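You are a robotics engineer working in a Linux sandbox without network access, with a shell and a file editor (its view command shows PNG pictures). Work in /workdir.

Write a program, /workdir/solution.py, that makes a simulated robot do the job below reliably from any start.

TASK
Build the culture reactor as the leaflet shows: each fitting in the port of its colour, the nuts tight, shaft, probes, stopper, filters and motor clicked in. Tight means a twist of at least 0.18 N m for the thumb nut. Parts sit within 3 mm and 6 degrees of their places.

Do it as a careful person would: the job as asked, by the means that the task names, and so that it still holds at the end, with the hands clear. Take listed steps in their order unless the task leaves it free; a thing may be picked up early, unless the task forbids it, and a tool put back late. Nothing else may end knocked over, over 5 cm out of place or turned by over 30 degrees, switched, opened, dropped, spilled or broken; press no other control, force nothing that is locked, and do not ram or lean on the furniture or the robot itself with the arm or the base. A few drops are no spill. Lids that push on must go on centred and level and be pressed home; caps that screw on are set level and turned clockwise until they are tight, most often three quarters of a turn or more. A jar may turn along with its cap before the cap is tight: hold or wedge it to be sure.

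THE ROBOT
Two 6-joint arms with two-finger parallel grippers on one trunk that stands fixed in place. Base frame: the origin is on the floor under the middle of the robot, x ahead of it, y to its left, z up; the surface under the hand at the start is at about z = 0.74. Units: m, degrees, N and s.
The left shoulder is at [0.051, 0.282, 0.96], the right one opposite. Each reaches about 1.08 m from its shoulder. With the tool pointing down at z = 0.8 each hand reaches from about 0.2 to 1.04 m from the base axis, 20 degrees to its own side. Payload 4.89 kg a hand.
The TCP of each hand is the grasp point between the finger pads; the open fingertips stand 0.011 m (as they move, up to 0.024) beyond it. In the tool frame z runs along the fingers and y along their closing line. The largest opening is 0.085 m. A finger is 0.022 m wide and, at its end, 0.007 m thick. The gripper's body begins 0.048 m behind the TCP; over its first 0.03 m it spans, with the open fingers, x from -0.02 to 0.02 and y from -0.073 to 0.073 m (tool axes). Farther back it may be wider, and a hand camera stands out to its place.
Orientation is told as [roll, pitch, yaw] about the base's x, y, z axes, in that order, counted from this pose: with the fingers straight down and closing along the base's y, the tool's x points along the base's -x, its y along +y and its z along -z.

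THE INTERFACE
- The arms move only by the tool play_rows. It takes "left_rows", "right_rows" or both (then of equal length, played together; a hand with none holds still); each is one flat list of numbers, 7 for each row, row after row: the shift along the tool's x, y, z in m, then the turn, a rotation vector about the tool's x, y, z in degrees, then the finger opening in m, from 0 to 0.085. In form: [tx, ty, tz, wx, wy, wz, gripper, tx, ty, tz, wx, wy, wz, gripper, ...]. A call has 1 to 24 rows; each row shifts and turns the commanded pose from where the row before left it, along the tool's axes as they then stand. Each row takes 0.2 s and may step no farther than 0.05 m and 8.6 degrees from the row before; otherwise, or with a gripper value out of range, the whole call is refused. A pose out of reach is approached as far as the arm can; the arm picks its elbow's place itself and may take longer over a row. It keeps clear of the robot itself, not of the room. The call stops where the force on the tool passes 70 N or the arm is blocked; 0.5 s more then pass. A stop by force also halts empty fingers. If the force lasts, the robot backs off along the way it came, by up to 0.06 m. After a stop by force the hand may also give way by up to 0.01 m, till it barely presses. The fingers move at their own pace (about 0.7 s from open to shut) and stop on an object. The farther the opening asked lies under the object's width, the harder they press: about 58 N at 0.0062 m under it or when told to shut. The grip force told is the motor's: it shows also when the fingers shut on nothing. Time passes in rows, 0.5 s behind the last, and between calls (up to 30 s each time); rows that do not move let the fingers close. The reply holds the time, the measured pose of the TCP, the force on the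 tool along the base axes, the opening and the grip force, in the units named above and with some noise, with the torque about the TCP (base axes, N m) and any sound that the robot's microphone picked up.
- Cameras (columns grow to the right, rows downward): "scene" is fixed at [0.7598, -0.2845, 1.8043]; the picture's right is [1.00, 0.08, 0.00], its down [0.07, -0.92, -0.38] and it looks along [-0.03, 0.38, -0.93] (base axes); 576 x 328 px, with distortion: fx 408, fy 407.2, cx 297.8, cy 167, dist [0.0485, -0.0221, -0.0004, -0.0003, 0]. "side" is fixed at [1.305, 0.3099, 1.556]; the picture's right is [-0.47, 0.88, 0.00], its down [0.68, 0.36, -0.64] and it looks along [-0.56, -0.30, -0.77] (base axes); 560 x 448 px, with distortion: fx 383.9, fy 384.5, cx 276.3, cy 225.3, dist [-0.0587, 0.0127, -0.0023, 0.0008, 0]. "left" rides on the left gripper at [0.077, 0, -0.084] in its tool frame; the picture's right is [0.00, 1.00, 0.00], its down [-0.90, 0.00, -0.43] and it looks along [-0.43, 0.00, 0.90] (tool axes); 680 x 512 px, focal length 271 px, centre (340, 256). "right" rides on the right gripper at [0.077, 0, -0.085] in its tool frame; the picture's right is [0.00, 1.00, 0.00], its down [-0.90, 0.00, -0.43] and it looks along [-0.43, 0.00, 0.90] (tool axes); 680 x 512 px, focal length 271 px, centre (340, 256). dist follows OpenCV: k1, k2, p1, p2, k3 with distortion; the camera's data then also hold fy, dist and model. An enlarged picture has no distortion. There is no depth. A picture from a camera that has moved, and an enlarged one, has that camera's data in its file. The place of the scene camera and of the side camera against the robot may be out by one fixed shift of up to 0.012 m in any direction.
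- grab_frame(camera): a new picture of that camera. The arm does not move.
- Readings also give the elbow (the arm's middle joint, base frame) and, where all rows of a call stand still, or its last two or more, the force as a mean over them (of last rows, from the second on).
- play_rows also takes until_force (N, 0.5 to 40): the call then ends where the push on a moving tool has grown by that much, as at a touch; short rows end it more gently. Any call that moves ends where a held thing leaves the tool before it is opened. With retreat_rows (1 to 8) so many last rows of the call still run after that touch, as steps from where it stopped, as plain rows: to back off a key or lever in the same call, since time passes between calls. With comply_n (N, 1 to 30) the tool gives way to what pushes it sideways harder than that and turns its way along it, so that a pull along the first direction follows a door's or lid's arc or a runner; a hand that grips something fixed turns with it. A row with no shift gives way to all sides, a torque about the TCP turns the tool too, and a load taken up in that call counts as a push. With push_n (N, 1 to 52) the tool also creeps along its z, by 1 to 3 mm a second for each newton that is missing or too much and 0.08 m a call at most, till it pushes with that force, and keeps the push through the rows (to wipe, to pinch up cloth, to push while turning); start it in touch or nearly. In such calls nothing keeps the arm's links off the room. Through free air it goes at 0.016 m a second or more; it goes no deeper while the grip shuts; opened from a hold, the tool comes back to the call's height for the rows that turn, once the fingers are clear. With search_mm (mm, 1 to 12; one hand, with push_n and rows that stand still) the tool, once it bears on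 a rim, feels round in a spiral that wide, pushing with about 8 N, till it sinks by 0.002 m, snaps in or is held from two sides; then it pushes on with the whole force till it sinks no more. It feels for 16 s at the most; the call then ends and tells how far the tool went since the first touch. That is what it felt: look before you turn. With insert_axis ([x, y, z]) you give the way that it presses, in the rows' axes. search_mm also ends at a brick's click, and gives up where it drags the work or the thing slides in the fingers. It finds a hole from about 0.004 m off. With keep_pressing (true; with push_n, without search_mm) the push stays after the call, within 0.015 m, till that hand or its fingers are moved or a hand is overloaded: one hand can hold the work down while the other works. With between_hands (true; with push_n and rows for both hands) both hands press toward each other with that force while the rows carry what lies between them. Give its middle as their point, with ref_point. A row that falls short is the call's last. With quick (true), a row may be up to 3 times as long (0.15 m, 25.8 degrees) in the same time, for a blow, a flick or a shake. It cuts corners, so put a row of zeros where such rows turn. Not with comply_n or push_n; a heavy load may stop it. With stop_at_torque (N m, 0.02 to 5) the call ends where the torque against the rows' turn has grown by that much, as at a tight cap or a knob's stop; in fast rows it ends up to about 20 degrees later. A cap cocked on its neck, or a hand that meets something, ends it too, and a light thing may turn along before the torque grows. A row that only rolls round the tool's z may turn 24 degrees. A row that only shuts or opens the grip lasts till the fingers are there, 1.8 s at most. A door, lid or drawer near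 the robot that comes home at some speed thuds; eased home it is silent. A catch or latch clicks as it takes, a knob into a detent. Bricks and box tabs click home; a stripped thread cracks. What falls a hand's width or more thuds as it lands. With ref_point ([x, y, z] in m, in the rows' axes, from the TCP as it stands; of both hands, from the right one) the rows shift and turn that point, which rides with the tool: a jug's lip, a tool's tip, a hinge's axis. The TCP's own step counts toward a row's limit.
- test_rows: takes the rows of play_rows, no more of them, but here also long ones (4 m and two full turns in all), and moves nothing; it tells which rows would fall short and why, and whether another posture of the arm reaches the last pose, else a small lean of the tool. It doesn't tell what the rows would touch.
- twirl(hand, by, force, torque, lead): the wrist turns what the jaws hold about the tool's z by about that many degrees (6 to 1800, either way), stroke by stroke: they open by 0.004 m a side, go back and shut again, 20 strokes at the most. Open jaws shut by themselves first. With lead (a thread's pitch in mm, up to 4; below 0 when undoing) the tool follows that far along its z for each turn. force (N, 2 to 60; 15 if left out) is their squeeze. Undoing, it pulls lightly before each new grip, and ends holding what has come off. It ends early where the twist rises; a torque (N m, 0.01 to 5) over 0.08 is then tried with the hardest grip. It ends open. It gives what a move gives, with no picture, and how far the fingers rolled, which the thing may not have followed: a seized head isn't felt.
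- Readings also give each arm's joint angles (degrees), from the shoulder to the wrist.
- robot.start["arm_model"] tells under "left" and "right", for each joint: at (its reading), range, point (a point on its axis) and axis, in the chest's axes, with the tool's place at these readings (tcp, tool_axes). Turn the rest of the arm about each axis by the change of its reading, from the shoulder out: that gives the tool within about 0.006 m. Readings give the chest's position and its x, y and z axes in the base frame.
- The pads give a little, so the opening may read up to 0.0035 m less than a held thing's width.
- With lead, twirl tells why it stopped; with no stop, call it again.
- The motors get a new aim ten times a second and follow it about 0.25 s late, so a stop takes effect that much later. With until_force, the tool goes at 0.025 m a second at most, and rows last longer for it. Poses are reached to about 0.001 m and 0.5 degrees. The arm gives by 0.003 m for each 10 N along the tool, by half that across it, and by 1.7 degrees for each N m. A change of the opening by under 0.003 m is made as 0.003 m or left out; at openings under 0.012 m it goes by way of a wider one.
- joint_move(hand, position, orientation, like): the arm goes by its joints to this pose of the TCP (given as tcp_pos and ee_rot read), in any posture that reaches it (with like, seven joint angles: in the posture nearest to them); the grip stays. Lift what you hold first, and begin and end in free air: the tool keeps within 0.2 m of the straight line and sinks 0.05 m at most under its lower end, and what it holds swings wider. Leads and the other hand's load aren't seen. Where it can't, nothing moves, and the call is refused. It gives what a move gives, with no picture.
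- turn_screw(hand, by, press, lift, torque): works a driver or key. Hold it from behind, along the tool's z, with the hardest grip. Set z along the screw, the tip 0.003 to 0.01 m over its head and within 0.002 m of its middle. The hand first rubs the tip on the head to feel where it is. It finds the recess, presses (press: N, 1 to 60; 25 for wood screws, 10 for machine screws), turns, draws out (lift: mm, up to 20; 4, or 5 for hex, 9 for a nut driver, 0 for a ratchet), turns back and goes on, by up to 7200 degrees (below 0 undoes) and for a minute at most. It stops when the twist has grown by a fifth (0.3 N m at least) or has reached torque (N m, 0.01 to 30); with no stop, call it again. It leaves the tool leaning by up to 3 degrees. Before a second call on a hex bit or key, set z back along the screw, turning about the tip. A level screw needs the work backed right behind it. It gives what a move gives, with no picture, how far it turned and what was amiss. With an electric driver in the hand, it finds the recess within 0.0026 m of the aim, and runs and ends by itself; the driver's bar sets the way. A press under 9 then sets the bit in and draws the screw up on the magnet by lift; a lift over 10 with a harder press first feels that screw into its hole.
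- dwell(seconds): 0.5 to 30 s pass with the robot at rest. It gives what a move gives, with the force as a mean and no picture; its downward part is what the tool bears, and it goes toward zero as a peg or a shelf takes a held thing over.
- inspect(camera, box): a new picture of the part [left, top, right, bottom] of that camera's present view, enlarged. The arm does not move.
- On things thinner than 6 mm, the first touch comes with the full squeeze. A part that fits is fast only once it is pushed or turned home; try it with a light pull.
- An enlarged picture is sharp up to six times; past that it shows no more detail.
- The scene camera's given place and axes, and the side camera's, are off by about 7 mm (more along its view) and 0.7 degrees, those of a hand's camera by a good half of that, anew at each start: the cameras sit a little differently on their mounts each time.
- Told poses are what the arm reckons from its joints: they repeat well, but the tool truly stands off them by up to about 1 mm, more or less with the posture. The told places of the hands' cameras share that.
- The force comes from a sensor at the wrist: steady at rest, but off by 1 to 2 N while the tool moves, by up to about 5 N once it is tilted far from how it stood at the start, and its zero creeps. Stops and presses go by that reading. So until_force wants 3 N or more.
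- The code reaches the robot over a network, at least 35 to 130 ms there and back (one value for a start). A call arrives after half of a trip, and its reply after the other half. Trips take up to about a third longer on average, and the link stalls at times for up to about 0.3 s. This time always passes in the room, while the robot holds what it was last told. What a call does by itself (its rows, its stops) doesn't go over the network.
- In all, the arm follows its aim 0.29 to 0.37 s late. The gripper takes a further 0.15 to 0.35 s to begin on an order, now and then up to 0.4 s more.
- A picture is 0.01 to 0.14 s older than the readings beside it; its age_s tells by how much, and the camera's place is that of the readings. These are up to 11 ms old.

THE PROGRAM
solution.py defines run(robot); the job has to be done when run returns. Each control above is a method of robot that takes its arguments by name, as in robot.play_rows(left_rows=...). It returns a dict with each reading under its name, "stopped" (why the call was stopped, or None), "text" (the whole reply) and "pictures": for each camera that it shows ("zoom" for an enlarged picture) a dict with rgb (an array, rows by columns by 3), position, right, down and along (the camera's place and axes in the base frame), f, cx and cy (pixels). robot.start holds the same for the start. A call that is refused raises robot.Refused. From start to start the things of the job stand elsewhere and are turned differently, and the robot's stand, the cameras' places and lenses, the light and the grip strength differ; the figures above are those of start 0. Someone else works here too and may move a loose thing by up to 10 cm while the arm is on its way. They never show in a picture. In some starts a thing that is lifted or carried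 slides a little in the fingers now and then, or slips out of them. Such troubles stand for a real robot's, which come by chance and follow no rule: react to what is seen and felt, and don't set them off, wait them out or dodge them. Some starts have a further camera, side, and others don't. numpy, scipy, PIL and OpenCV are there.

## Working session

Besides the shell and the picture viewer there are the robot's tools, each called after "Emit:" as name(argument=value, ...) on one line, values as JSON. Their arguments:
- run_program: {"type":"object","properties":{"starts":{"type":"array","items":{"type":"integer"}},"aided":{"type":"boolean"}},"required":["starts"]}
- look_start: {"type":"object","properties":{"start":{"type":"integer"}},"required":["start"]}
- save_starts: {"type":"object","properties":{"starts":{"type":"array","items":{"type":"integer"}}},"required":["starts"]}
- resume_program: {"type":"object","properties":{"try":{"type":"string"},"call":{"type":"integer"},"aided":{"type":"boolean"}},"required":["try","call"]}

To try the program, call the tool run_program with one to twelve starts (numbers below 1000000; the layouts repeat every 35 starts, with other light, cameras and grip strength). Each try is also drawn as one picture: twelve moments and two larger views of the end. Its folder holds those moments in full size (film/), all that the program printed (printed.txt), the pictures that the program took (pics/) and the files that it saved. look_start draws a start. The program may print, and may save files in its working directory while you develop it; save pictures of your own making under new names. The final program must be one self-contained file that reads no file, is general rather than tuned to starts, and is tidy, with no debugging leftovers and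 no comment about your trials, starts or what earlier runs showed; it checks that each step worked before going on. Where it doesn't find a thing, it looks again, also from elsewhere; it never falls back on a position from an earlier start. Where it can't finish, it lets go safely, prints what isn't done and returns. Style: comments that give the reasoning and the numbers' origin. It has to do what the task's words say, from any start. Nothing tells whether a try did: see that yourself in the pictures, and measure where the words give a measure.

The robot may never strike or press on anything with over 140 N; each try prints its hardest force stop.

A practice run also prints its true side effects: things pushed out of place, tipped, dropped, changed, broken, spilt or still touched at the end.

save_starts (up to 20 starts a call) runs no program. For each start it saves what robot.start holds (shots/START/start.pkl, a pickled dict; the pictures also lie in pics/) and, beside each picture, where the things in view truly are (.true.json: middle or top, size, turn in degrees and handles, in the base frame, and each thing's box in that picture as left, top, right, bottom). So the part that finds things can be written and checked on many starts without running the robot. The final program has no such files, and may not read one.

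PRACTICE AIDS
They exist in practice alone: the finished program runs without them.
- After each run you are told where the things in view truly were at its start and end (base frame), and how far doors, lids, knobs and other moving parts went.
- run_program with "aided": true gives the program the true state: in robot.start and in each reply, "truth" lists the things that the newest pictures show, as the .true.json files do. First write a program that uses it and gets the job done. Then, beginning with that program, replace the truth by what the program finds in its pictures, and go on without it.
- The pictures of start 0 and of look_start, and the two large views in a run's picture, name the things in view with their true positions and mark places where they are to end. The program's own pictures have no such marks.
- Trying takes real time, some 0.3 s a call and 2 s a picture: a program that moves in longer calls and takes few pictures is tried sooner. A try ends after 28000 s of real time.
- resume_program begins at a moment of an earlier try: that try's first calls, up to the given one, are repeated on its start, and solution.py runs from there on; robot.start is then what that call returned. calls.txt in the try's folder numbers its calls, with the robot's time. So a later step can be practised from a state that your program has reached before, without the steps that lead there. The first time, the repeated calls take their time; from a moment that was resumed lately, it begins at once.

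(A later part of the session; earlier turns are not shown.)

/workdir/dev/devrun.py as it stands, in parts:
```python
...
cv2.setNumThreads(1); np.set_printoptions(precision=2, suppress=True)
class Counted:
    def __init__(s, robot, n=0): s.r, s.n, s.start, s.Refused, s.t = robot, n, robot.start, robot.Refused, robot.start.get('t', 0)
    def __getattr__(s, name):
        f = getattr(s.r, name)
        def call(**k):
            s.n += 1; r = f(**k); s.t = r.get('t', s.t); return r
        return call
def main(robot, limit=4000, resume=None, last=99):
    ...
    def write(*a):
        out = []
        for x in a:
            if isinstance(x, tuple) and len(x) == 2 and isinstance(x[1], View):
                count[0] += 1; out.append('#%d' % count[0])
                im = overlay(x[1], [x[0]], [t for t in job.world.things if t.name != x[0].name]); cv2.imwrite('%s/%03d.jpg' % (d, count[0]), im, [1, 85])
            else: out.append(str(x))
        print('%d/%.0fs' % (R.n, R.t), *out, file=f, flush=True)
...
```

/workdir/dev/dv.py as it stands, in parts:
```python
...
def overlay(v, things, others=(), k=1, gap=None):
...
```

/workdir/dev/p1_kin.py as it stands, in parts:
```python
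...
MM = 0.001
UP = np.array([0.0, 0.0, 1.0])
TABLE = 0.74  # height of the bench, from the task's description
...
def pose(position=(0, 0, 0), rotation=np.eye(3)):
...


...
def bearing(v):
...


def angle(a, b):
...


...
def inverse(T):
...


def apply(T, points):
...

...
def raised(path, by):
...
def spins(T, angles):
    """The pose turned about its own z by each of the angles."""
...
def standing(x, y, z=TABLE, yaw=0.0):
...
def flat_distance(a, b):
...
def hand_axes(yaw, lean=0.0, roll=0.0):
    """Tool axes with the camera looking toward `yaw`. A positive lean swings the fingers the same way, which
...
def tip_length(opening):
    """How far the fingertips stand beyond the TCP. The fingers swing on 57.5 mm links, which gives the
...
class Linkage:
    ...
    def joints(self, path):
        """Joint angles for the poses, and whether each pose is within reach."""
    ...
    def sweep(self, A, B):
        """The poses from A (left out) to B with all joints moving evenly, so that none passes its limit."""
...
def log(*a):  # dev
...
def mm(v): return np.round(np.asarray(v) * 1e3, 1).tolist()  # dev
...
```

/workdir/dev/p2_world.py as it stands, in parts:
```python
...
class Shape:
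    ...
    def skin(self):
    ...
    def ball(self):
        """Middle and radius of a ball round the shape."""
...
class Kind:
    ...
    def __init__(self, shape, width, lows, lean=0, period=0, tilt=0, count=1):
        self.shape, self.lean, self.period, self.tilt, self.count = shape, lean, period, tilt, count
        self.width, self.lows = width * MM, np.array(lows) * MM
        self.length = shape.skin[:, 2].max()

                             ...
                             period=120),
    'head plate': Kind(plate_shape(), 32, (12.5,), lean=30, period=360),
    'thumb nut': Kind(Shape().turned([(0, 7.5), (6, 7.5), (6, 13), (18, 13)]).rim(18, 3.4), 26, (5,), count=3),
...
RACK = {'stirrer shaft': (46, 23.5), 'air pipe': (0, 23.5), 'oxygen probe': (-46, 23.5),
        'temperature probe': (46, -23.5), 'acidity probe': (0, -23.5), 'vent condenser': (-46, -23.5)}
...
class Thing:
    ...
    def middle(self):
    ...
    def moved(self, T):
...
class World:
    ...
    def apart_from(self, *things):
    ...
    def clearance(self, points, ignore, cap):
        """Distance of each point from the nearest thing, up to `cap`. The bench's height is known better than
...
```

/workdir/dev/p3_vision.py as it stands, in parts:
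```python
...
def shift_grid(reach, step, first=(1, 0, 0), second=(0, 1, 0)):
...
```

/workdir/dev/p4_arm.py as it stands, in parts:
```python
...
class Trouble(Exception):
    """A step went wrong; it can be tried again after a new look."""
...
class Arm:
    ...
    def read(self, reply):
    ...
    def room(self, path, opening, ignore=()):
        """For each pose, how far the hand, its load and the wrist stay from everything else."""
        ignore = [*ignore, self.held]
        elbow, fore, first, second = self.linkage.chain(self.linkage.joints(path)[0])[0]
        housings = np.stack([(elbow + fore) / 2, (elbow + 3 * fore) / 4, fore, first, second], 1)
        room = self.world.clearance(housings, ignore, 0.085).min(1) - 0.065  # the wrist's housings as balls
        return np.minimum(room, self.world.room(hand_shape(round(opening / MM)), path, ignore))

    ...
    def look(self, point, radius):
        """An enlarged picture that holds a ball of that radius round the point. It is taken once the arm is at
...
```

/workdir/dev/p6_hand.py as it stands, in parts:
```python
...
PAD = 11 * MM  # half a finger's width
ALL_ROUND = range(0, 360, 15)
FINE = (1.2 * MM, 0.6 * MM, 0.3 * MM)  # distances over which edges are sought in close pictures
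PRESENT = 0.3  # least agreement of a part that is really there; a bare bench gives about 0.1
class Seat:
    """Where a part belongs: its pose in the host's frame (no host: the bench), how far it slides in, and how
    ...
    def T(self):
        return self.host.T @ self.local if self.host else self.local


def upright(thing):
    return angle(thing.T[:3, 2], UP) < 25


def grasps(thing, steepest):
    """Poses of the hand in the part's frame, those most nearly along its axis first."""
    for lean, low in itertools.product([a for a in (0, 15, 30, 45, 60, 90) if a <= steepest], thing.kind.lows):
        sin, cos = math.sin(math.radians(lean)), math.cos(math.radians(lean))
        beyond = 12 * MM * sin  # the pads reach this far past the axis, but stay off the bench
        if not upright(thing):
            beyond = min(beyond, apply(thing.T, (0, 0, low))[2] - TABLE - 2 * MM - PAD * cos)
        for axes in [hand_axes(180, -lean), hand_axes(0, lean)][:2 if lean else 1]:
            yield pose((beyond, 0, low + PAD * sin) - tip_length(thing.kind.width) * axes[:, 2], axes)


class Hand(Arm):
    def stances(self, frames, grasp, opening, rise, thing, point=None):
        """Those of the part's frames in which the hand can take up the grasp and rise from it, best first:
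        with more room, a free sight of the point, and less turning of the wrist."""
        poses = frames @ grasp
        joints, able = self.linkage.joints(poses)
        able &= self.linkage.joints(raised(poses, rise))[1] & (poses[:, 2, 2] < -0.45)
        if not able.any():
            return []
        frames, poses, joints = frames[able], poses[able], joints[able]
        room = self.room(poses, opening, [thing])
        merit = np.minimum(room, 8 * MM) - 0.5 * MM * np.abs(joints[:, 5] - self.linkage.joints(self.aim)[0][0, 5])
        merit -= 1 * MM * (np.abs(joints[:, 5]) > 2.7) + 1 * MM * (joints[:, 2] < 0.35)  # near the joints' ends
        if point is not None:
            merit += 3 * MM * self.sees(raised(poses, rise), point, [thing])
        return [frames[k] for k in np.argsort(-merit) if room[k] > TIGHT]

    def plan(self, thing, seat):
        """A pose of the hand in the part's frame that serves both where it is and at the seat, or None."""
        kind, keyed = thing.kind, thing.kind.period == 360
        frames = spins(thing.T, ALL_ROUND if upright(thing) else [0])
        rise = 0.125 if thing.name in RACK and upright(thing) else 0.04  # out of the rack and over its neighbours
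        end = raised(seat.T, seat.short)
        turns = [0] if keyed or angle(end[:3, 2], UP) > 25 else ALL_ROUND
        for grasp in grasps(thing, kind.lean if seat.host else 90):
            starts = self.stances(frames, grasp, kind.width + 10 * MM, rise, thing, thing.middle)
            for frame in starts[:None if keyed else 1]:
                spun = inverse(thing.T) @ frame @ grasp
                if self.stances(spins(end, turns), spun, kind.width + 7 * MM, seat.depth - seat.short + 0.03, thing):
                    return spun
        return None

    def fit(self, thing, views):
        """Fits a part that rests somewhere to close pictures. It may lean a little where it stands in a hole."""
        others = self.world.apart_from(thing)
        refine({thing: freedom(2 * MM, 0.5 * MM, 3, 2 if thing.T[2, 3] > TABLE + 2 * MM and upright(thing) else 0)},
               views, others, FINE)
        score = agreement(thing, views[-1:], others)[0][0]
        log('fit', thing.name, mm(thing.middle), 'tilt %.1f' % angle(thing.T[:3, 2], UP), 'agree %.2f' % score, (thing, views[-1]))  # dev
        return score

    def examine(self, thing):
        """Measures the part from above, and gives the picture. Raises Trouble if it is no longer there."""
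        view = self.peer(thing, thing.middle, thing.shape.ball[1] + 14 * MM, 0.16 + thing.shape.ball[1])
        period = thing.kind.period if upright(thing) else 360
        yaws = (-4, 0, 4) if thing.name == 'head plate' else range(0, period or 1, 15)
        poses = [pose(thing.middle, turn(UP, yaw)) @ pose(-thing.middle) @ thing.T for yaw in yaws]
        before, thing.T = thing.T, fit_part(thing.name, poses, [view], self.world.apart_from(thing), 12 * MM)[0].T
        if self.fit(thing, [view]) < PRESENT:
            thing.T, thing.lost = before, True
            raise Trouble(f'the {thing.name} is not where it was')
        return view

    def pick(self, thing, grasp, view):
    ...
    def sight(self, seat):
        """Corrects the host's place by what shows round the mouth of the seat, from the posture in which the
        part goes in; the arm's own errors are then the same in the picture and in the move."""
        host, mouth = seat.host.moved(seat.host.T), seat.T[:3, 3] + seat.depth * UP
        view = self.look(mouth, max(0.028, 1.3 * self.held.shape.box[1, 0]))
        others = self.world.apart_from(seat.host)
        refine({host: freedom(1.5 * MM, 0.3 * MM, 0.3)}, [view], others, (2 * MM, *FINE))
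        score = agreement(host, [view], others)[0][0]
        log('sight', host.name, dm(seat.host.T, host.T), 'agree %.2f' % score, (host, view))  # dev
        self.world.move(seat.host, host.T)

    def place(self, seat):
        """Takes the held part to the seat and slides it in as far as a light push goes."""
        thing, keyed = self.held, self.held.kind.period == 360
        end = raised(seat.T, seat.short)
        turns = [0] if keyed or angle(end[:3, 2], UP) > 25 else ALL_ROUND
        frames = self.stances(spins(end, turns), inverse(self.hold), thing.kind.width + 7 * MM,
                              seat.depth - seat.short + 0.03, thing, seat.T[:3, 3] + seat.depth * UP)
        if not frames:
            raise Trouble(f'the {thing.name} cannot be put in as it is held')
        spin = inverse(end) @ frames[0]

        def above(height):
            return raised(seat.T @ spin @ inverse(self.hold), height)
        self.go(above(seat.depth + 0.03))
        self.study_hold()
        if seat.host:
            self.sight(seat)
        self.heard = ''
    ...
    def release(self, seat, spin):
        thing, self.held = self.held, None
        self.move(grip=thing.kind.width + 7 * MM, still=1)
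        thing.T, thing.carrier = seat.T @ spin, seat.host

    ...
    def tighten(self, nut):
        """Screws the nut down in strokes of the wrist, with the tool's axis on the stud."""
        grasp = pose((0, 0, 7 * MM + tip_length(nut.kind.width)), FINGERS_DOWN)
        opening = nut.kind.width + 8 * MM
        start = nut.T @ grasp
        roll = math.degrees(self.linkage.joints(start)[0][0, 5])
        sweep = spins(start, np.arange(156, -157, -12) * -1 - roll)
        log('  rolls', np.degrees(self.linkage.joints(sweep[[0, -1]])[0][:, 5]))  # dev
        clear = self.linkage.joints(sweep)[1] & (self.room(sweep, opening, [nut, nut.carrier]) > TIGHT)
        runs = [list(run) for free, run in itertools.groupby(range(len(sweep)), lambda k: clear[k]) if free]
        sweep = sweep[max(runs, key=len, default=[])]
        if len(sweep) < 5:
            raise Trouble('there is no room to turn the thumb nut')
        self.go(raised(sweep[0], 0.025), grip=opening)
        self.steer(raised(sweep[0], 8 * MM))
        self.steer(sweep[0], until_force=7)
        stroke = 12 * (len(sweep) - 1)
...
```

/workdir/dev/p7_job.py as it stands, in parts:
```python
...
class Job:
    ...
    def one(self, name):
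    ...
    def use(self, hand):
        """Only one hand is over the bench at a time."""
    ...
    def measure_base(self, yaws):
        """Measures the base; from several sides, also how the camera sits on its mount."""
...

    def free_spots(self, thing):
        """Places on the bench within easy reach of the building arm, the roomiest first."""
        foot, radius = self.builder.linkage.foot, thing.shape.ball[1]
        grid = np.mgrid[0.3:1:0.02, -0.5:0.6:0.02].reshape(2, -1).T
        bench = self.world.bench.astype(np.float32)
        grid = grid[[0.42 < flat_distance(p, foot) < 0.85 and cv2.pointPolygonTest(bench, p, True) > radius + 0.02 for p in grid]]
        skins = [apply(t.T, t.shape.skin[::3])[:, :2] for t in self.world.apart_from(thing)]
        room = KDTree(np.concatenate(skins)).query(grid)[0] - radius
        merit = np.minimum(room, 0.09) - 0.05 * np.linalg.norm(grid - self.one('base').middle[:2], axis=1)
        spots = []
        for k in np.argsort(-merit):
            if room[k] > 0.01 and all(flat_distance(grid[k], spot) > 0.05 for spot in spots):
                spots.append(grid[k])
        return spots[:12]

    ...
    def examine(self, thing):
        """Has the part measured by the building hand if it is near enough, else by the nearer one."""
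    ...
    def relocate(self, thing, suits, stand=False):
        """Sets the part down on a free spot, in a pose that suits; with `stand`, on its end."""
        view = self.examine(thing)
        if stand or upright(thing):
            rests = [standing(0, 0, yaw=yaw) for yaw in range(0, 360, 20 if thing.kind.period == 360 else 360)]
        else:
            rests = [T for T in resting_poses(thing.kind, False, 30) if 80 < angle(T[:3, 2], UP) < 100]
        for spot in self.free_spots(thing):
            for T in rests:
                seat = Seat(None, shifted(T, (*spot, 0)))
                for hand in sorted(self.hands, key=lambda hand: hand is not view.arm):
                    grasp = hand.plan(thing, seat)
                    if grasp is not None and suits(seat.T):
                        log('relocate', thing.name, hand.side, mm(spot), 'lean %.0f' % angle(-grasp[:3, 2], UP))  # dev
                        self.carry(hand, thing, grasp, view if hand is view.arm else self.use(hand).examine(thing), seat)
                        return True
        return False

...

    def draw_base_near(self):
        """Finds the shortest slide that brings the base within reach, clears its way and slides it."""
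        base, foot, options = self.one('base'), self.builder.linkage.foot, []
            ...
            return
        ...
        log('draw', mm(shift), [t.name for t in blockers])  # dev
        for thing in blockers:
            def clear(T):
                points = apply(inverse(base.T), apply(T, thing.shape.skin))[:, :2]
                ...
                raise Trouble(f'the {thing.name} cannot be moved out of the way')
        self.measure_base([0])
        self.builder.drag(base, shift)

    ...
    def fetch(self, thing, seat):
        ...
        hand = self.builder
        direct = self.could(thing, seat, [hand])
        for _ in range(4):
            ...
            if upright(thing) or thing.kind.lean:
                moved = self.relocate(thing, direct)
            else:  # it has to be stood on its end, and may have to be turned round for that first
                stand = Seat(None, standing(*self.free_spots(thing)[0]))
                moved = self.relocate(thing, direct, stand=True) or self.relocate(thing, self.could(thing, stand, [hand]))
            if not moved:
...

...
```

```bash
cd /workdir/dev; python - <<'E'
s=open('p4_arm.py').read()
s=s.replace('''        housings = np.stack([(elbow + fore) / 2, (elbow + 3 * fore) / 4, fore, first, second], 1)
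        room = self.world.clearance(housings, ignore, 0.085).min(1) - 0.065  # the wrist's housings as balls
''','''        # Forearm and wrist are tubes 80 mm across, whose caps stand out a little beyond the joints.
        tubes = [(fore, elbow, (0.1, 0.2, 0.3, 0.45, 0.6)), (fore, first, (-0.15, 0.25, 0.65)),
                 (first, second, (-0.15, 0.3, 0.7, 1.15)), (second, path[:, :3, 3], (-0.08,))]
        balls = np.stack([a + k * (b - a) for a, b, shares in tubes for k in shares], 1)
        room = self.world.clearance(balls, ignore, 0.07).min(1) - 0.05
''')
open('p4_arm.py','w').write(s)

s=open('p6_hand.py').read()
a=s.index('def grasps('); b=s.index('class Hand(Arm)')
s=s[:a]+'''def grasps(thing, steepest):
    """Poses of the hand in the part's frame, those most nearly along its axis first."""
    for lean, low in itertools.product([a for a in LEANS if a <= steepest], thing.kind.lows):
        sin, cos = math.sin(math.radians(lean)), abs(math.cos(math.radians(lean)))
        # How far the pads' leading corner passes the axis. On a lying part it has to stay off the bench, and
        # a shallow grasp lets the hand roll toward one finger.
        passes = [PAD * cos + 12 * MM * sin]
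        if not upright(thing):
            passes = [min(passes[0], apply(thing.T, (0, 0, low))[2] - TABLE - 2 * MM), 2.5 * MM]
        for beyond, axes in itertools.product(passes, [hand_axes(180, -lean), hand_axes(0, lean)][:2 if lean else 1]):
            yield pose((beyond - PAD * cos, 0, low + PAD * sin) - tip_length(thing.kind.width) * axes[:, 2], axes)


'''+s[b:]
s=s.replace("ALL_ROUND = range(0, 360, 15)\n","ALL_ROUND = range(0, 360, 10)\nLEANS = (0, 12, 22, 30, 38, 45, 52, 60, 75, 90, 105, 120)  # between the fingers and the part's axis\nSLACK, RELEASE = 9 * MM, 7 * MM  # how much wider than the part the fingers are when they come and when they leave\n")
a=s.index('    def plan(self'); b=s.index('    def fit(self')
s=s[:a]+'''    def takes(self, thing, steepest=LEANS[-1]):
        """The grasps in which the hand can take the part from where it is."""
        frames = spins(thing.T, ALL_ROUND if upright(thing) else (0, -8, 8, -15, 15, -22, 22, -30, 30))
        rise = 0.125 if thing.name in RACK and upright(thing) else 0.04  # out of the rack and over its neighbours
        for grasp in grasps(thing, steepest):
            starts = self.stances(frames, grasp, thing.kind.width + SLACK, rise, thing, thing.middle)
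            for frame in starts[:None if thing.kind.keyed else 1]:
                yield inverse(thing.T) @ frame @ grasp

    def puts(self, thing, grasp, seat):
        """The part's frames at the seat in which the hand can let go of it, best first."""
        frames = spins(raised(seat.T, seat.short), [0] if thing.kind.keyed else ALL_ROUND)
        return self.stances(frames, grasp, thing.kind.width + RELEASE, seat.depth - seat.short + 0.03, thing, seat.mouth)

    def plan(self, thing, seat, steepest):
        """A grasp that serves both where the part is and at the seat, or None."""
        return next((grasp for grasp in self.takes(thing, steepest) if self.puts(thing, grasp, seat)), None)

'''+s[b:]
s=s.replace('''        return self.host.T @ self.local if self.host else self.local
''','''        return self.host.T @ self.local if self.host else self.local

    @property
    def mouth(self):
        return self.T[:3, 3] + self.depth * UP
''')
s=s.replace("kind.width + 10 * MM","kind.width + SLACK").replace("thing.kind.width + 7 * MM, still=1","thing.kind.width + RELEASE, still=1")
a=s.index("        thing, keyed = self.held"); b=s.index("        if not frames:\n            raise Trouble(f'the {thing.name} cannot be put")
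s=s[:a]+'''        thing = self.held
        frames = self.puts(thing, inverse(self.hold), seat)
'''+s[b:]
s=s.replace("spin = inverse(end) @ frames[0]","spin = inverse(raised(seat.T, seat.short)) @ frames[0]")
s=s.replace('''        host, mouth = seat.host.moved(seat.host.T), seat.T[:3, 3] + seat.depth * UP
        view = self.look(mouth,''','''        host = seat.host.moved(seat.host.T)
        view = self.look(seat.mouth,''')
s=s.replace("yaws = (-4, 0, 4) if thing.name == 'head plate'","yaws = (-4, 0, 4) if thing.kind.keyed")
s=s.replace("def stances(self, frames, grasp, opening, rise, thing, point=None):","def stances(self, frames, grasp, opening, rise, thing, point=None):")
open('p6_hand.py','w').write(s)

s=open('p2_world.py').read()
s=s.replace("        self.width, self.lows = width * MM, np.array(lows) * MM\n","        self.width, self.lows, self.keyed = width * MM, np.array(lows) * MM, period == 360\n")
s=s.replace("32, (12.5,), lean=30, period=360","32, (12.5,), lean=45, period=360")
open('p2_world.py','w').write(s)

s=open('p7_job.py').read()
a=s.index('    def free_spots'); b=s.index('    def draw_base_near')
s=s[:a]+'''    def free_spots(self, thing, ignore=()):
        """Places on the bench within reach of the building arm, the roomiest first."""
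        foot, radius = self.builder.linkage.foot, thing.shape.ball[1]
        grid = np.mgrid[0.3:1:0.015, -0.5:0.6:0.015].reshape(2, -1).T
        bench = self.world.bench.astype(np.float32)
        grid = grid[[0.4 < flat_distance(p, foot) < 0.89 and cv2.pointPolygonTest(bench, p, True) > radius + 0.01 for p in grid]]
        skins = [apply(t.T, t.shape.skin[::3])[:, :2] for t in self.world.apart_from(thing, *ignore)]
        room = KDTree(np.concatenate(skins)).query(grid)[0] - radius
        merit = np.minimum(room, 0.09) - 0.05 * np.linalg.norm(grid - self.one('base').middle[:2], axis=1)
        spots = []
        for k in np.argsort(-merit):
            if room[k] > 0.006 and all(flat_distance(grid[k], spot) > 0.05 for spot in spots):
                spots.append(grid[k])
        return spots[:16]

    def relocation(self, thing, suits, spots, stand):
        """A hand, a grasp and a seat on one of the spots that suits; with `stand`, the part ends on its end."""
        kind = thing.kind
        rest = np.eye(4) if stand or upright(thing) else next(T for T in kind.rests if abs(T[2, 2]) < 0.2)
        takes = {}
        for hand in self.hands:  # with the fingers as nearly straight down as may be
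            takes[hand] = sorted(hand.takes(thing), key=lambda grasp: (thing.T @ grasp)[2, 2])[:None if stand else 6]
        for spot, hand in itertools.product(spots, sorted(self.hands, key=lambda hand: hand is not self.builder)):
            frames = np.array([standing(*spot, yaw=yaw) @ rest for yaw in ALL_ROUND])
            tried = set()
            for grasp in takes[hand]:
                for frame in hand.stances(frames, grasp, kind.width + RELEASE, 0.03, thing):
                    way = round(bearing(frame[:3, 1]) / 20) if kind.keyed or rest[2, 2] < 0.5 else 0
                    if way not in tried and suits(frame):
                        return hand, grasp, Seat(None, frame)
                    tried.add(way)
        return None

    def relocate(self, thing, suits, spots=None, stand=False):
        """Sets the part down on a free spot in a pose that suits, if there is a way to."""
        for _ in range(2):  # the second time round, the part has been measured by the hand that is to take it
            found = self.relocation(thing, suits, spots or self.free_spots(thing), stand)
            if not found:
                return False
            hand, grasp, seat = found
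            if _ == 0 or hand is not view.arm:
                view = self.use(hand).examine(thing)
        log('relocate', thing.name, hand.side, mm(seat.T[:2, 3]), 'lean %.0f' % angle(-grasp[:3, 2], UP))  # dev
        hand.pick(thing, grasp, view)
        hand.release(seat, hand.place(seat))
        hand.rise(0.04)
        return True

    def clear_away(self, things, points):
        """Moves the things to where they are well away from all the points."""
        tree = KDTree(points[:, :2])
        for thing in things:
            if not self.relocate(thing, lambda T: tree.query(apply(T, thing.shape.skin)[:, :2])[0].min() > 0.04):
                raise Trouble(f'the {thing.name} cannot be moved out of the way')

    def make_room(self, thing, suits):
        """Clears the spot with the fewest small parts on it, of those to which the part could then be moved."""
        small = [t for t in self.world.apart_from(thing) if t.kind and t.carrier is None and t.name != 'head plate']
        everything, radius = self.world.things, thing.shape.ball[1]

        def blockers(spot):
            return [t for t in small if flat_distance(t.middle, spot) < radius + t.shape.ball[1] + 0.01]
        for spot in sorted(self.free_spots(thing, small), key=lambda spot: len(blockers(spot))):
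            self.world.things = self.world.apart_from(*blockers(spot))
            found = self.relocation(thing, suits, [spot], False)
            self.world.things = everything
            if found:
                self.clear_away(blockers(spot), shift_grid(radius, 0.01) + (*spot, 0))
                return self.relocate(thing, suits, [spot])
        return False

    def could(self, thing, seat, steepest):
        """A test of whether the building hand could take the part to the seat from a given pose."""
        def test(T):
            before, thing.T = thing.T, T
            grasp = self.builder.plan(thing, seat, steepest)
            thing.T = before
            return grasp is not None
        return test

'''+s[b:]
a=s.index('        for thing in blockers:\n            def clear(T)'); b=s.index('        self.measure_base([0])')
s=s[:a]+'''        self.clear_away(blockers, np.concatenate([apply(base.T, base.shape.skin) + k * shift for k in (0.5, 1)]))
'''+s[b:]
s=s.replace("direct = self.could(thing, seat, [hand])","direct = self.could(thing, seat, thing.kind.lean)").replace("grasp = hand.plan(thing, seat)\n                if grasp is not None:\n                    log('pick'","grasp = hand.plan(thing, seat, thing.kind.lean)\n                if grasp is not None:\n                    log('pick'")
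s=s.replace("moved = self.relocate(thing, direct)\n","moved = self.relocate(thing, direct) or self.make_room(thing, direct)\n").replace("self.could(thing, stand, [hand])","self.could(thing, stand, 60)")
open('p7_job.py','w').write(s)
E
timeout 570 python t7.py 9 1 4 13 22 26
```

```text
9 left cpu 16 rows 2830 relocate steel impeller left [525.0, 235.0] lean 12 | head plate lean 38 | relocate blanking stopper left [767.0, 230.9] lean 90 | blanking stopper lean 52 | relocate filter left [755.3, 205.4] lean 90 | filter lean 30 | relocate motor left [750.0, 250.0] lean 60
1 left cpu 13 rows 2879 draw [-110.0, 90.0, 0.0] ['motor', 'thumb nut'] | relocate motor left [980.9, 480.7] lean 90 | relocate thumb nut left [510.0, 115.0] lean 0 | stirrer shaft lean 12 | head plate lean 38 | blanking stopper lean 45 | oxygen probe lean 12 | air pipe lean 12 | filter lean 30 | relocate filter left [932.7, 294.7] lean 90 | filter lean 30 | relocate motor left [930.0, 340.0] lean 60
4 left cpu 13 rows 3123 draw [-80.0, 70.0, 0.0] ['thumb nut'] | relocate thumb nut left [780.0, 295.0] lean 0 | stirrer shaft lean 12 | relocate plastic impeller right [585.0, 175.0] lean 22 | relocate head plate left [945.0, 415.0] lean 45 | relocate drive coupling right [675.0, 265.0] lean 12 | blanking stopper lean 30 | oxygen probe lean 12 | air pipe lean 12 | filter lean 30 | filter lean 38 | relocate motor left [930.0, 340.0] lean 60
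13 left cpu 19 rows 2827 head plate lean 38 | relocate thumb nut left [660.0, 265.0] lean 12 | relocate blanking stopper left [651.5, 279.7] lean 90 | blanking stopper lean 52 | filter lean 30 | filter lean 30 | relocate motor left [915.8, 349.0] lean 105 | relocate motor left [930.0, 310.0] lean 60
22 right cpu 14 rows 2743 relocate plastic impeller right [660.0, -305.0] lean 22 | relocate head plate right [630.0, -380.0] lean 22 | relocate thumb nut left [675.0, -290.0] lean 22 | blanking stopper lean 52 | filter lean 38 | relocate filter right [755.0, 126.9] lean 105 | filter lean 52 | TROUBLE there is no clear way for the hand
26 left cpu 11 rows 2855 draw [-50.0, 90.0, 0.0] ['blanking stopper'] | relocate blanking stopper left [586.7, 142.0] lean 90 | stirrer shaft lean 12 | head plate lean 12 | blanking stopper lean 45 | oxygen probe lean 22 | acidity probe lean 12 | vent condenser lean 12 | air pipe lean 12 | filter lean 30 | filter lean 45 | relocate motor left [930.0, 400.0] lean 60
```

```bash
cd /workdir/dev; python - <<'E'
s=open('p6_hand.py').read()
s=s.replace("sweep = spins(start, np.arange(156, -157, -12) * -1 - roll)","sweep = spins(start, roll + np.arange(-156, 157, 12))  # clockwise, from one end of the joint to the other")
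s=s.replace("        log('  rolls', np.degrees(self.linkage.joints(sweep[[0, -1]])[0][:, 5]))  # dev\n","")
open('p6_hand.py','w').write(s)
s=open('devrun.py').read()
s=s.replace("s.t = r.get('t', s.t); return r","s.t = r.get('t', s.t); s.truth = r.get('truth') or s.truth; return r").replace("class Counted:\n","class Counted:\n    truth = []\n")
s=s.replace("                im = overlay(","""                c = [t for t in R.truth if t['name'].endswith(x[0].name)]
                if c and x is a[-1]:
                    t = min(c, key=lambda t: np.linalg.norm(t['centre'] - x[0].middle)); out.append('true-seen %s tilt %s' % (mm(t['centre'] - x[0].middle), t['tilt']))
                im = overlay(""")
open('devrun.py','w').write(s)
E
python t7.py 26 | cut -c1-100
```

```text
26 left cpu 11 rows 2903 draw [-50.0, 90.0, 0.0] ['blanking stopper'] | relocate blanking stopper le
```

Emit:
run_program(starts=[9,26], aided=true)

```text
start 9: the program ran to its end; ended at 111 s after 59 calls; force stops 0; side effects: none; picture: runs/013_start9/film.png
truly, at the start (base frame, m): reactor base middle [0.723, 0.031, 0.806], turned -96.0 degrees; steel impeller middle [0.88, -0.056, 0.75], turned 124.0 degrees; spacer sleeve middle [0.923, 0.146, 0.75], turned 170.0 degrees; plastic impeller middle [0.729, 0.197, 0.75], turned 74.0 degrees; drive coupling middle [0.464, 0.107, 0.749], turned 46.0 degrees; head plate middle [1.065, 0.13, 0.752], turned -128.0 degrees; air pipe middle [0.517, -0.119, 0.804], turned 156.0 degrees; vent condenser middle [0.579, -0.093, 0.787], turned 156.0 degrees; stirrer shaft middle [0.475, -0.101, 0.804], turned 156.0 degrees; thumb nut middle [0.876, 0.189, 0.749], turned 64.0 degrees; thumb nut middle [0.632, 0.17, 0.749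], turned -54.0 degrees; thumb nut middle [0.801, 0.258, 0.749], turned -82.0 degrees; acidity probe middle [0.536, -0.075, 0.799], turned 156.0 degrees; oxygen probe middle [0.559, -0.137, 0.799], turned 156.0 degrees; temperature probe middle [0.494, -0.057, 0.794], turned 156.0 degrees; blanking stopper middle [0.332, 0.08, 0.749], turned 15.0 degrees
truly, at the end (base frame, m): reactor base middle [0.723, 0.031, 0.806], turned -96.0 degrees; steel impeller middle [0.88, -0.056, 0.75], turned 124.0 degrees; spacer sleeve middle [0.923, 0.146, 0.75], turned 170.0 degrees; plastic impeller middle [0.729, 0.197, 0.75], turned 74.0 degrees; drive coupling middle [0.464, 0.107, 0.749], turned 46.0 degrees; head plate middle [1.065, 0.13, 0.752], turned -128.0 degrees; air pipe middle [0.517, -0.119, 0.804], turned 156.0 degrees; vent condenser middle [0.579, -0.093, 0.787], turned 156.0 degrees; stirrer shaft middle [0.475, -0.101, 0.804], turned 156.0 degrees; thumb nut middle [0.876, 0.189, 0.749], turned 64.0 degrees; thumb nut middle [0.632, 0.17, 0.749], turned -54.0 degrees; thumb nut middle [0.801, 0.258, 0.749], turned -82.0 degrees; acidity probe middle [0.536, -0.075, 0.799], turned 156.0 degrees; oxygen probe middle [0.559, -0.137, 0.799], turned 156.0 degrees; temperature probe middle [0.494, -0.057, 0.794], turned 156.0 degrees; blanking stopper middle [0.332, 0.08, 0.749], turned 15.0 degrees

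start 26: the program ran to its end; ended at 468 s after 277 calls; force stops 0; side effects: none; picture: runs/013_start26/film.png
truly, at the start (base frame, m): reactor base middle [0.876, 0.104, 0.806], turned -38.0 degrees; steel impeller middle [0.649, 0.251, 0.75], turned -67.0 degrees; spacer sleeve middle [0.514, 0.029, 0.75], turned 106.0 degrees; plastic impeller middle [0.699, 0.116, 0.75], turned -26.0 degrees; drive coupling middle [0.728, -0.158, 0.749], turned -143.0 degrees; head plate middle [1.017, 0.301, 0.752], turned -179.0 degrees; air pipe middle [0.823, -0.109, 0.804], turned -132.0 degrees; vent condenser middle [0.818, -0.042, 0.787], turned -132.0 degrees; stirrer shaft middle [0.792, -0.143, 0.804], turned -132.0 degrees; thumb nut middle [0.763, 0.382, 0.749], turned -77.0 degrees; thumb nut middle [0.733, 0.268, 0.749], turned -38.0 degrees; thumb nut middle [0.71, 0.336, 0.749], turned 169.0 degrees; acidity probe middle [0.787, -0.077, 0.799], turned -132.0 degrees; oxygen probe middle [0.853, -0.074, 0.799], turned -132.0 degrees; temperature probe middle [0.756, -0.111, 0.794], turned -132.0 degrees; blanking stopper middle [0.756, 0.213, 0.749], turned -167.0 degrees
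truly, at the end (base frame, m): reactor base middle [0.825, 0.193, 0.806], turned -40.0 degrees; steel impeller middle [0.825, 0.193, 0.795], turned -64.0 degrees; spacer sleeve middle [0.825, 0.193, 0.814], turned 111.0 degrees; plastic impeller middle [0.828, 0.194, 0.834], turned -3.0 degrees; drive coupling middle [0.728, -0.158, 0.749], turned -143.0 degrees; head plate middle [0.833, 0.204, 0.862], turned -40.0 degrees; air pipe middle [0.823, -0.109, 0.804], turned -132.0 degrees; vent condenser middle [0.818, -0.042, 0.787], turned -132.0 degrees; stirrer shaft middle [0.825, 0.193, 0.828], turned -100.0 degrees; thumb nut middle [0.763, 0.382, 0.749], turned -77.0 degrees; thumb nut middle [0.733, 0.268, 0.749], turned -38.0 degrees; thumb nut middle [0.872, 0.25, 0.865], turned 126.0 degrees; acidity probe middle [0.787, -0.077, 0.799], turned -132.0 degrees; oxygen probe middle [0.853, -0.074, 0.799], turned -132.0 degrees; temperature probe middle [0.756, -0.111, 0.794], turned -132.0 degrees; blanking stopper middle [0.573, 0.143, 0.749], turned -66.0 degrees
```

```bash
cd /workdir/log; ls; cut -c1-260 */log.txt | grep -v "^ *\^" | head -120
```

```text
013_start26
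013_start9
0/0s == stage 0  cpu 0
40/51s stock [('base', [876.7, 103.5]), ('head ', [1017.9, 300.9]), ('rack', [806.0, -92.9]), ('leafl', [1139.1, 39.6]), ('holde', [640.9, 17.4]), ('motor', [644.9, -189.1]), ('drive', [729.7, -158.1]), ('plast', [696.7, 117.4]), ('filte', [621.7, -66.5]), ('t
40/51s == stage 1  cpu 24
40/51s draw [-50.0, 90.0, 0.0] ['blanking stopper']
43/80s fit blanking stopper [755.9, 211.2, 748.4] tilt 90.0 agree 0.77 #1 true-seen [0.1, 1.8, 0.6] tilt 90
43/80s relocate blanking stopper left [554.0, 139.2] lean 90
46/85s fit blanking stopper [756.0, 211.1, 747.8] tilt 90.0 agree 0.70 #2 true-seen [0.0, 1.9, 1.2] tilt 90
49/90s grip 17.9 ([-0.7, 0.1, -0.1], [0.1, 0.0, -0.2]) [ 0.  -0.3  0.9]
53/94s hold 0.46 ([-0.6, 1.3, 0.4], [-0.6, 0.5, -4.2]) slid 0.45 ([-0.4, 1.4, 0.6], [-0.5, 0.4, -4.1]) #3 true-seen [1.8, 0.3, 1.7] tilt 90
54/95s   down 12.0 ([0.1, -0.2, 12.8], [0.2, -0.3, -0.1]) [-0.2 -0.3  0.3] None 
55/96s   down 3.0 ([0.2, -0.1, 2.5], [-0.1, 0.1, -0.1]) [-0.1 -0.2  0.2] None 
56/98s   down -2.5 ([0.3, -0.1, -1.0], [-0.1, 0.1, -0.1]) [-0.1  0.3  3.2] None 
62/107s base [876.4, 104.4, 740.0] -38.40 ([-0.3, 0.9, -0.0], [0.0, 0.0, 0.1]) agree 0.64 ([2.0, 3.8, 1.6], [0.2, 0.1, -0.3]) #4 true-seen [-0.4, -0.4, 0.0] tilt 0
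67/121s drag [-50.0, 90.0, 0.0] [-51.6, 89.1, -5.3] 6.7 [ 2.8 -6.  -4.5] None
85/152s base [825.2, 193.0, 740.0] -40.15 ([0.3, -0.5, 0.0], [0.0, 0.0, -1.8]) agree 0.71 ([0.5, 3.4, 1.5], [0.2, 0.1, -0.0]) #5 #6 #7 #8 #9 true-seen [-0.2, -0.0, 0.0] tilt 0
85/152s == stage 2 stirrer shaft cpu 28
88/158s fit stirrer shaft [792.7, -143.6, 804.1] tilt 0.7 agree 0.62 #10 true-seen [-0.7, 0.6, -0.1] tilt 0
88/158s pick stirrer shaft lean 12 [1.3, -2.2, 120.2]
91/160s fit stirrer shaft [790.9, -142.9, 803.8] tilt 2.5 agree 0.77 #11 true-seen [1.1, -0.1, 0.2] tilt 0
94/165s grip 9.9 ([0.7, -0.2, -0.5], [-0.1, 0.2, 0.3]) [0.5 0.2 1.1]
100/173s hold 0.77 ([3.3, 1.1, -0.2], [0.8, -1.7, -0.1]) slid 0.79 ([3.2, 1.1, -0.5], [0.8, -1.8, -0.5]) #12 true-seen [-0.6, 0.6, 0.8] tilt 3
102/174s sight base ([0.2, 0.2, -0.4], [0.0, 0.0, -0.0]) agree 0.76 #13 true-seen [-0.3, -0.2, 0.4] tilt 0
103/176s   down 30.0 ([-0.5, 0.2, 30.2], [0.1, 0.1, -0.1]) [-0.6 -0.1 -0.1] None 
104/177s   down 21.0 ([0.6, 0.4, 20.8], [0.1, -0.0, -0.1]) [ 0.   0.3 -0.2] None 
105/179s   down -2.5 ([-0.1, 0.1, -0.6], [0.1, 0.1, -0.1]) [ 0.5 -0.4 -0.8] stopped in row 1 (left hand): the force on the tool changed by as much as was asked; the commanded pose now lies on the row's line, as far along as the tool got heard: snap
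109/183s confirm stirrer shaft [0.1, -0.2, -1.8] agree 0.88 #14 true-seen [-0.1, 0.1, 2.7] tilt 0
109/183s == stage 3 steel impeller cpu 28
113/188s fit steel impeller [649.1, 250.8, 749.8] tilt 0.0 agree 0.93 #15 true-seen [-0.1, 0.2, 0.2] tilt 0
113/188s pick steel impeller lean 0 [0.0, 0.0, 35.9]
116/191s fit steel impeller [649.0, 250.8, 749.1] tilt 0.0 agree 0.78 #16 true-seen [0.0, 0.2, 0.9] tilt 0
119/196s grip 17.9 ([-0.1, 0.2, 0.0], [0.0, 0.0, -0.3]) [0.  0.  0.6]
124/202s hold 0.48 ([0.2, -0.1, -0.1], [-0.3, 0.2, -0.1]) slid 0.48 ([-0.0, -0.2, -0.3], [-0.5, 0.5, -0.1]) #17 true-seen [-0.0, 0.6, 0.5] tilt 0
126/203s sight stirrer shaft ([-0.1, 0.0, -0.2], [0.0, 0.0, -0.0]) agree 0.81 #18 true-seen [-0.2, -0.2, 1.1] tilt 0
127/204s   down 115.0 ([0.4, -0.3, 115.5], [0.0, -0.2, 0.0]) [ 0.1 -0.1  0.1] None 
128/206s   down 106.0 ([0.4, -0.1, 106.1], [0.0, -0.2, 0.0]) [-0.6 -0.2  0. ] None 
129/210s   down 19.5 ([0.2, -0.2, 19.7], [0.2, 0.5, 0.0]) [ 0.  -0.2  0.8] None 
133/214s confirm steel impeller [-0.1, -0.1, 0.4] agree 0.57 #19 true-seen [-0.4, -0.1, 0.6] tilt 0
133/214s == stage 4 spacer sleeve cpu 29
138/221s fit spacer sleeve [514.4, 28.5, 749.7] tilt 0.0 agree 0.86 #20 true-seen [-0.4, 0.5, 0.3] tilt 0
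138/221s pick spacer sleeve lean 0 [0.0, 0.0, 28.4]
141/224s fit spacer sleeve [514.3, 28.6, 749.3] tilt 0.0 agree 0.84 #21 true-seen [-0.3, 0.4, 0.7] tilt 0
144/229s grip 16.3 ([-0.1, 0.3, -0.3], [-0.3, -0.2, 0.3]) [-0.1 -0.3  0.3]
148/234s hold 0.88 ([0.4, -0.4, 0.0], [0.1, -0.1, 0.0]) slid 0.88 ([0.4, -0.4, 0.0], [0.1, -0.1, 0.0]) #22 true-seen [-0.5, 0.8, 0.4] tilt 0
150/235s sight stirrer shaft ([0.0, 0.1, -0.2], [0.0, 0.0, -0.0]) agree 0.86 #23 true-seen [-0.3, -0.3, 1.3] tilt 0
151/236s   down 96.0 ([0.5, -0.6, 96.3], [-0.2, 0.0, -0.2]) [-0.3  0.2  0.3] None 
152/238s   down 87.0 ([0.1, 0.2, 87.0], [0.2, 0.2, 0.3]) [-0.1  0.2  0.3] None 
153/242s   down 7.5 ([-0.1, -0.1, 8.6], [-0.2, 0.0, -0.2]) [-0.1 -0.5  0.6] stopped in row 2 (left hand): the force on the tool changed by as much as was asked; the commanded pose now lies on the row's line, as far along as the tool got 
157/245s confirm spacer sleeve [-0.5, -0.5, 1.6] agree 0.78 #24 true-seen [-0.8, 0.1, -0.8] tilt 0
157/245s == stage 5 plastic impeller cpu 30
162/251s fit plastic impeller [695.9, 116.5, 749.5] tilt 0.0 agree 0.82 #25 true-seen [3.1, -0.5, 0.5] tilt 0
162/251s pick plastic impeller lean 0 [0.0, 0.0, 35.9]
165/254s fit plastic impeller [695.8, 116.5, 748.9] tilt 0.0 agree 0.74 #26 true-seen [3.2, -0.5, 1.1] tilt 0
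168/259s grip 16.8 ([-0.1, 0.1, 0.2], [-0.2, -0.1, 0.4]) [-0.2 -0.4  0.6]
173/265s hold 0.53 ([0.4, -0.0, -0.0], [-0.2, -0.4, -1.1]) slid 0.54 ([0.4, -0.2, -0.2], [-0.4, -0.5, -1.1]) #27 true-seen [3.4, 0.5, 1.2] tilt 0
175/266s sight stirrer shaft ([-0.3, -0.1, -0.1], [0.0, 0.0, 0.0]) agree 0.63 #28 true-seen [0.0, -0.2, 1.4] tilt 0
176/267s   down 76.0 ([0.3, -0.5, 75.7], [-0.1, -0.4, -0.3]) [-0.2 -0.1  0.1] None 
177/268s   down 67.0 ([-0.2, 0.9, 67.7], [0.1, 0.3, 0.2]) [-0.5 -0.5  0.2] None 
178/272s   down -2.5 ([-0.1, -0.2, -0.1], [0.3, -0.1, 0.2]) [-0.1 -0.4  0.9] stopped in row 2 (left hand): the force on the tool changed by as much as was asked; the commanded pose now lies on the row's line, as far along as the tool got 
182/276s confirm plastic impeller [0.1, 0.1, 0.4] agree 0.53 #29 true-seen [3.1, 1.0, 0.9] tilt 0
182/276s == stage 6 head plate cpu 30
187/285s fit head plate [1017.5, 300.3, 751.8] tilt 0.0 agree 0.94 #30 true-seen [-0.5, 0.7, 0.2] tilt 0
187/285s pick head plate lean 12 [2.1, -1.2, 37.8]
190/288s fit head plate [1017.6, 300.3, 751.7] tilt 0.0 agree 0.87 #31 true-seen [-0.6, 0.7, 0.3] tilt 0
193/292s grip 32.0 ([0.1, -0.4, -0.5], [-0.5, -0.1, -0.3]) [-0.1 -0.3  0.2]
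199/305s hold 0.78 ([-0.1, -0.3, 0.2], [-0.1, 0.3, -0.0]) slid 0.79 ([-0.2, -0.2, 0.7], [0.0, 0.4, -0.0]) #32 true-seen [0.5, -0.2, -0.3] tilt 0
201/306s sight base ([-0.7, 0.2, 0.0], [0.0, 0.0, -0.1]) agree 0.98 #33 true-seen [0.3, -0.4, 0.4] tilt 0
202/307s   down 50.0 ([0.0, -0.0, 49.6], [-0.1, -0.1, 0.0]) [-0.4 -0.4 -2.6] None 
203/308s   down 41.0 ([-0.2, -0.1, 41.0], [-0.1, -0.0, 0.1]) [-0.3 -0.7 -1.9] None 
204/311s   down -2.5 ([-0.3, 0.1, 0.0], [0.2, 0.1, 0.1]) [-0.1  0.1  2.3] None 
208/316s confirm head plate [0.3, 0.1, -0.5] agree 0.85 #34 true-seen [-0.4, -0.2, 0.9] tilt 0
208/316s == stage 7 thumb nut cpu 31
212/320s fit thumb nut [710.4, 335.9, 749.0] tilt 0.0 agree 0.67 #35 true-seen [-0.4, 0.1, 0.0] tilt 0
212/320s pick thumb nut lean 0 [0.0, 0.0, 29.0]
215/323s fit thumb nut [710.4, 335.9, 748.7] tilt 0.0 agree 0.74 #36 true-seen [-0.4, 0.1, 0.3] tilt 0
218/328s grip 25.9 ([-0.6, -0.9, -0.3], [-0.2, -0.1, 0.2]) [-0.4 -0.7  0.6]
223/334s hold 0.72 ([-0.0, -0.4, -0.7], [-0.3, -0.1, 0.0]) slid 0.76 ([0.2, -1.7, -1.8], [-1.7, -0.3, 0.0]) #37 true-seen [-0.1, 0.6, 0.7] tilt 0
225/335s sight base ([-0.2, -0.5, -0.1], [0.0, 0.0, -0.2]) agree 0.71 #38 true-seen [0.5, 0.1, 0.5] tilt 0
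226/336s   down 28.0 ([0.5, 0.3, 27.8], [-0.3, -0.1, -0.3]) [ 0.1  0.1 -0.2] None 
227/337s   down 19.0 ([-0.4, -0.0, 18.9], [0.2, 0.1, 0.2]) [-0.1 -0.4  0.3] None 
228/339s   down 3.5 ([-0.2, -0.0, 5.6], [-0.1, -0.1, -0.2]) [-0.1 -0.6  1. ] stopped in row 1 (left hand): the force on the tool changed by as much as was asked; the commanded pose now lies on the row's line, as far along as the tool got 
236/358s   stroke 25.6 [0.0, 0.9, -0.7] [-2.6  2.9  0.2] [-0.21 -0.1   0.02] None
240/368s   stroke 25.6 [0.1, 0.8, -0.6] [-2.9  2.4 -0.1] [-0.16 -0.05  0.03] None
244/381s   stroke 25.3 [0.3, 0.8, -0.4] [-2.4  2.8  0.1] [-0.02 -0.03  0.01] None
248/391s   stroke 25.9 [0.2, 1.0, -0.6] [-3.5  2.6 -0.1] [-0.2  -0.19  0.04] None
252/403s   stroke 25.3 [0.4, 1.1, -0.8] [-2.3  2.6  0. ] [ 0.08 -0.12  0.01] None
256/415s   stroke 25.6 [0.4, 0.8, -0.5] [-2.6  2.5  0. ] [-0.03 -0.04  0.02] None
260/426s   stroke 25.6 [0.1, 0.9, -0.4] [-1.6  0.7  0.2] [-0.13 -0.02 -0.16] stopped in row 16 (left hand): the torque grew by the amount asked; the commanded pose is now the measured one
261/448s   twirl [ 0.03  0.04 -0.01] t: 447.5
left_tcp_pos: [0.8723, 0.25, 0.8864]
left_ee_rot: [0.1, 0.1, -101.7]
left_wrist_force: [0.2, -0.2, 0.0]
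left_mean force: [-0.28, -0.27, 0.12]
left_wrist_torque: [0.03, 0.04, -0.01]
left_opening: 0.0384
left_gripper_force: 0.0
left_joint angles: [2.6, 52.5, 0.0, 50.8, 103.4, 90.1, -99.1]
left_elbow: [0.397, 0.3979, 1.219]
right_tcp_pos: [0.3205, -0.5499, 1.1496]
right_ee_rot: [-0.1, -0.1, 0.1]
right_wrist_force: [-1.0, 0.3, 0.1]
right_mean force: [-1.22, 0.41, 0.25]
right_wrist_torque: [-0.05, -0.11, -0.01]
right_opening: 0.0851
right_gripper_force: 0.0
right_joint angles: [-54.0, -32.4, 0.0, 111.7, 79.4, 90.0, -54.0]
right_elbow: [-0.0679, -0.2321, 1.3189]
chest position: [0.0, -0.0, 0.96]
chest axes: [[1.0, 0.0, 0.0], [0.0, 1.0, 0.0], [0.0, 0.0, 1.0]]
fingers rolled: 8.0
strokes: 2
stopped: the twist at the wrist rose to the torque asked for
265/451s confirm thumb nut [-0.1, -0.0, -0.6] agree 0.77 #39 true-seen [-0.6, 0.9, 1.0] tilt 0
265/451s == stage 8 thumb nut cpu 32
269/456s fit thumb nut [732.9, 267.2, 748.9] tilt 0.0 agree 0.59 #40 true-seen [0.1, 0.8, 0.1] tilt 0
269/456s pick thumb nut lean 0 [0.0, 0.0, 29.0]
274/463s fit thumb nut [733.1, 267.4, 749.1] tilt 0.0 agree 0.73 #41 true-seen [-0.1, 0.6, -0.1] tilt 0
277/468s Traceback (most recent call last):
  File "/workdir/dev/devrun.py", line 39, in main
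    write('== stage', k, getattr(stage, 'args', [''])[0], 'cpu %.0f' % time.process_time()); stage()
                                                                                             ~~~~~^^
```

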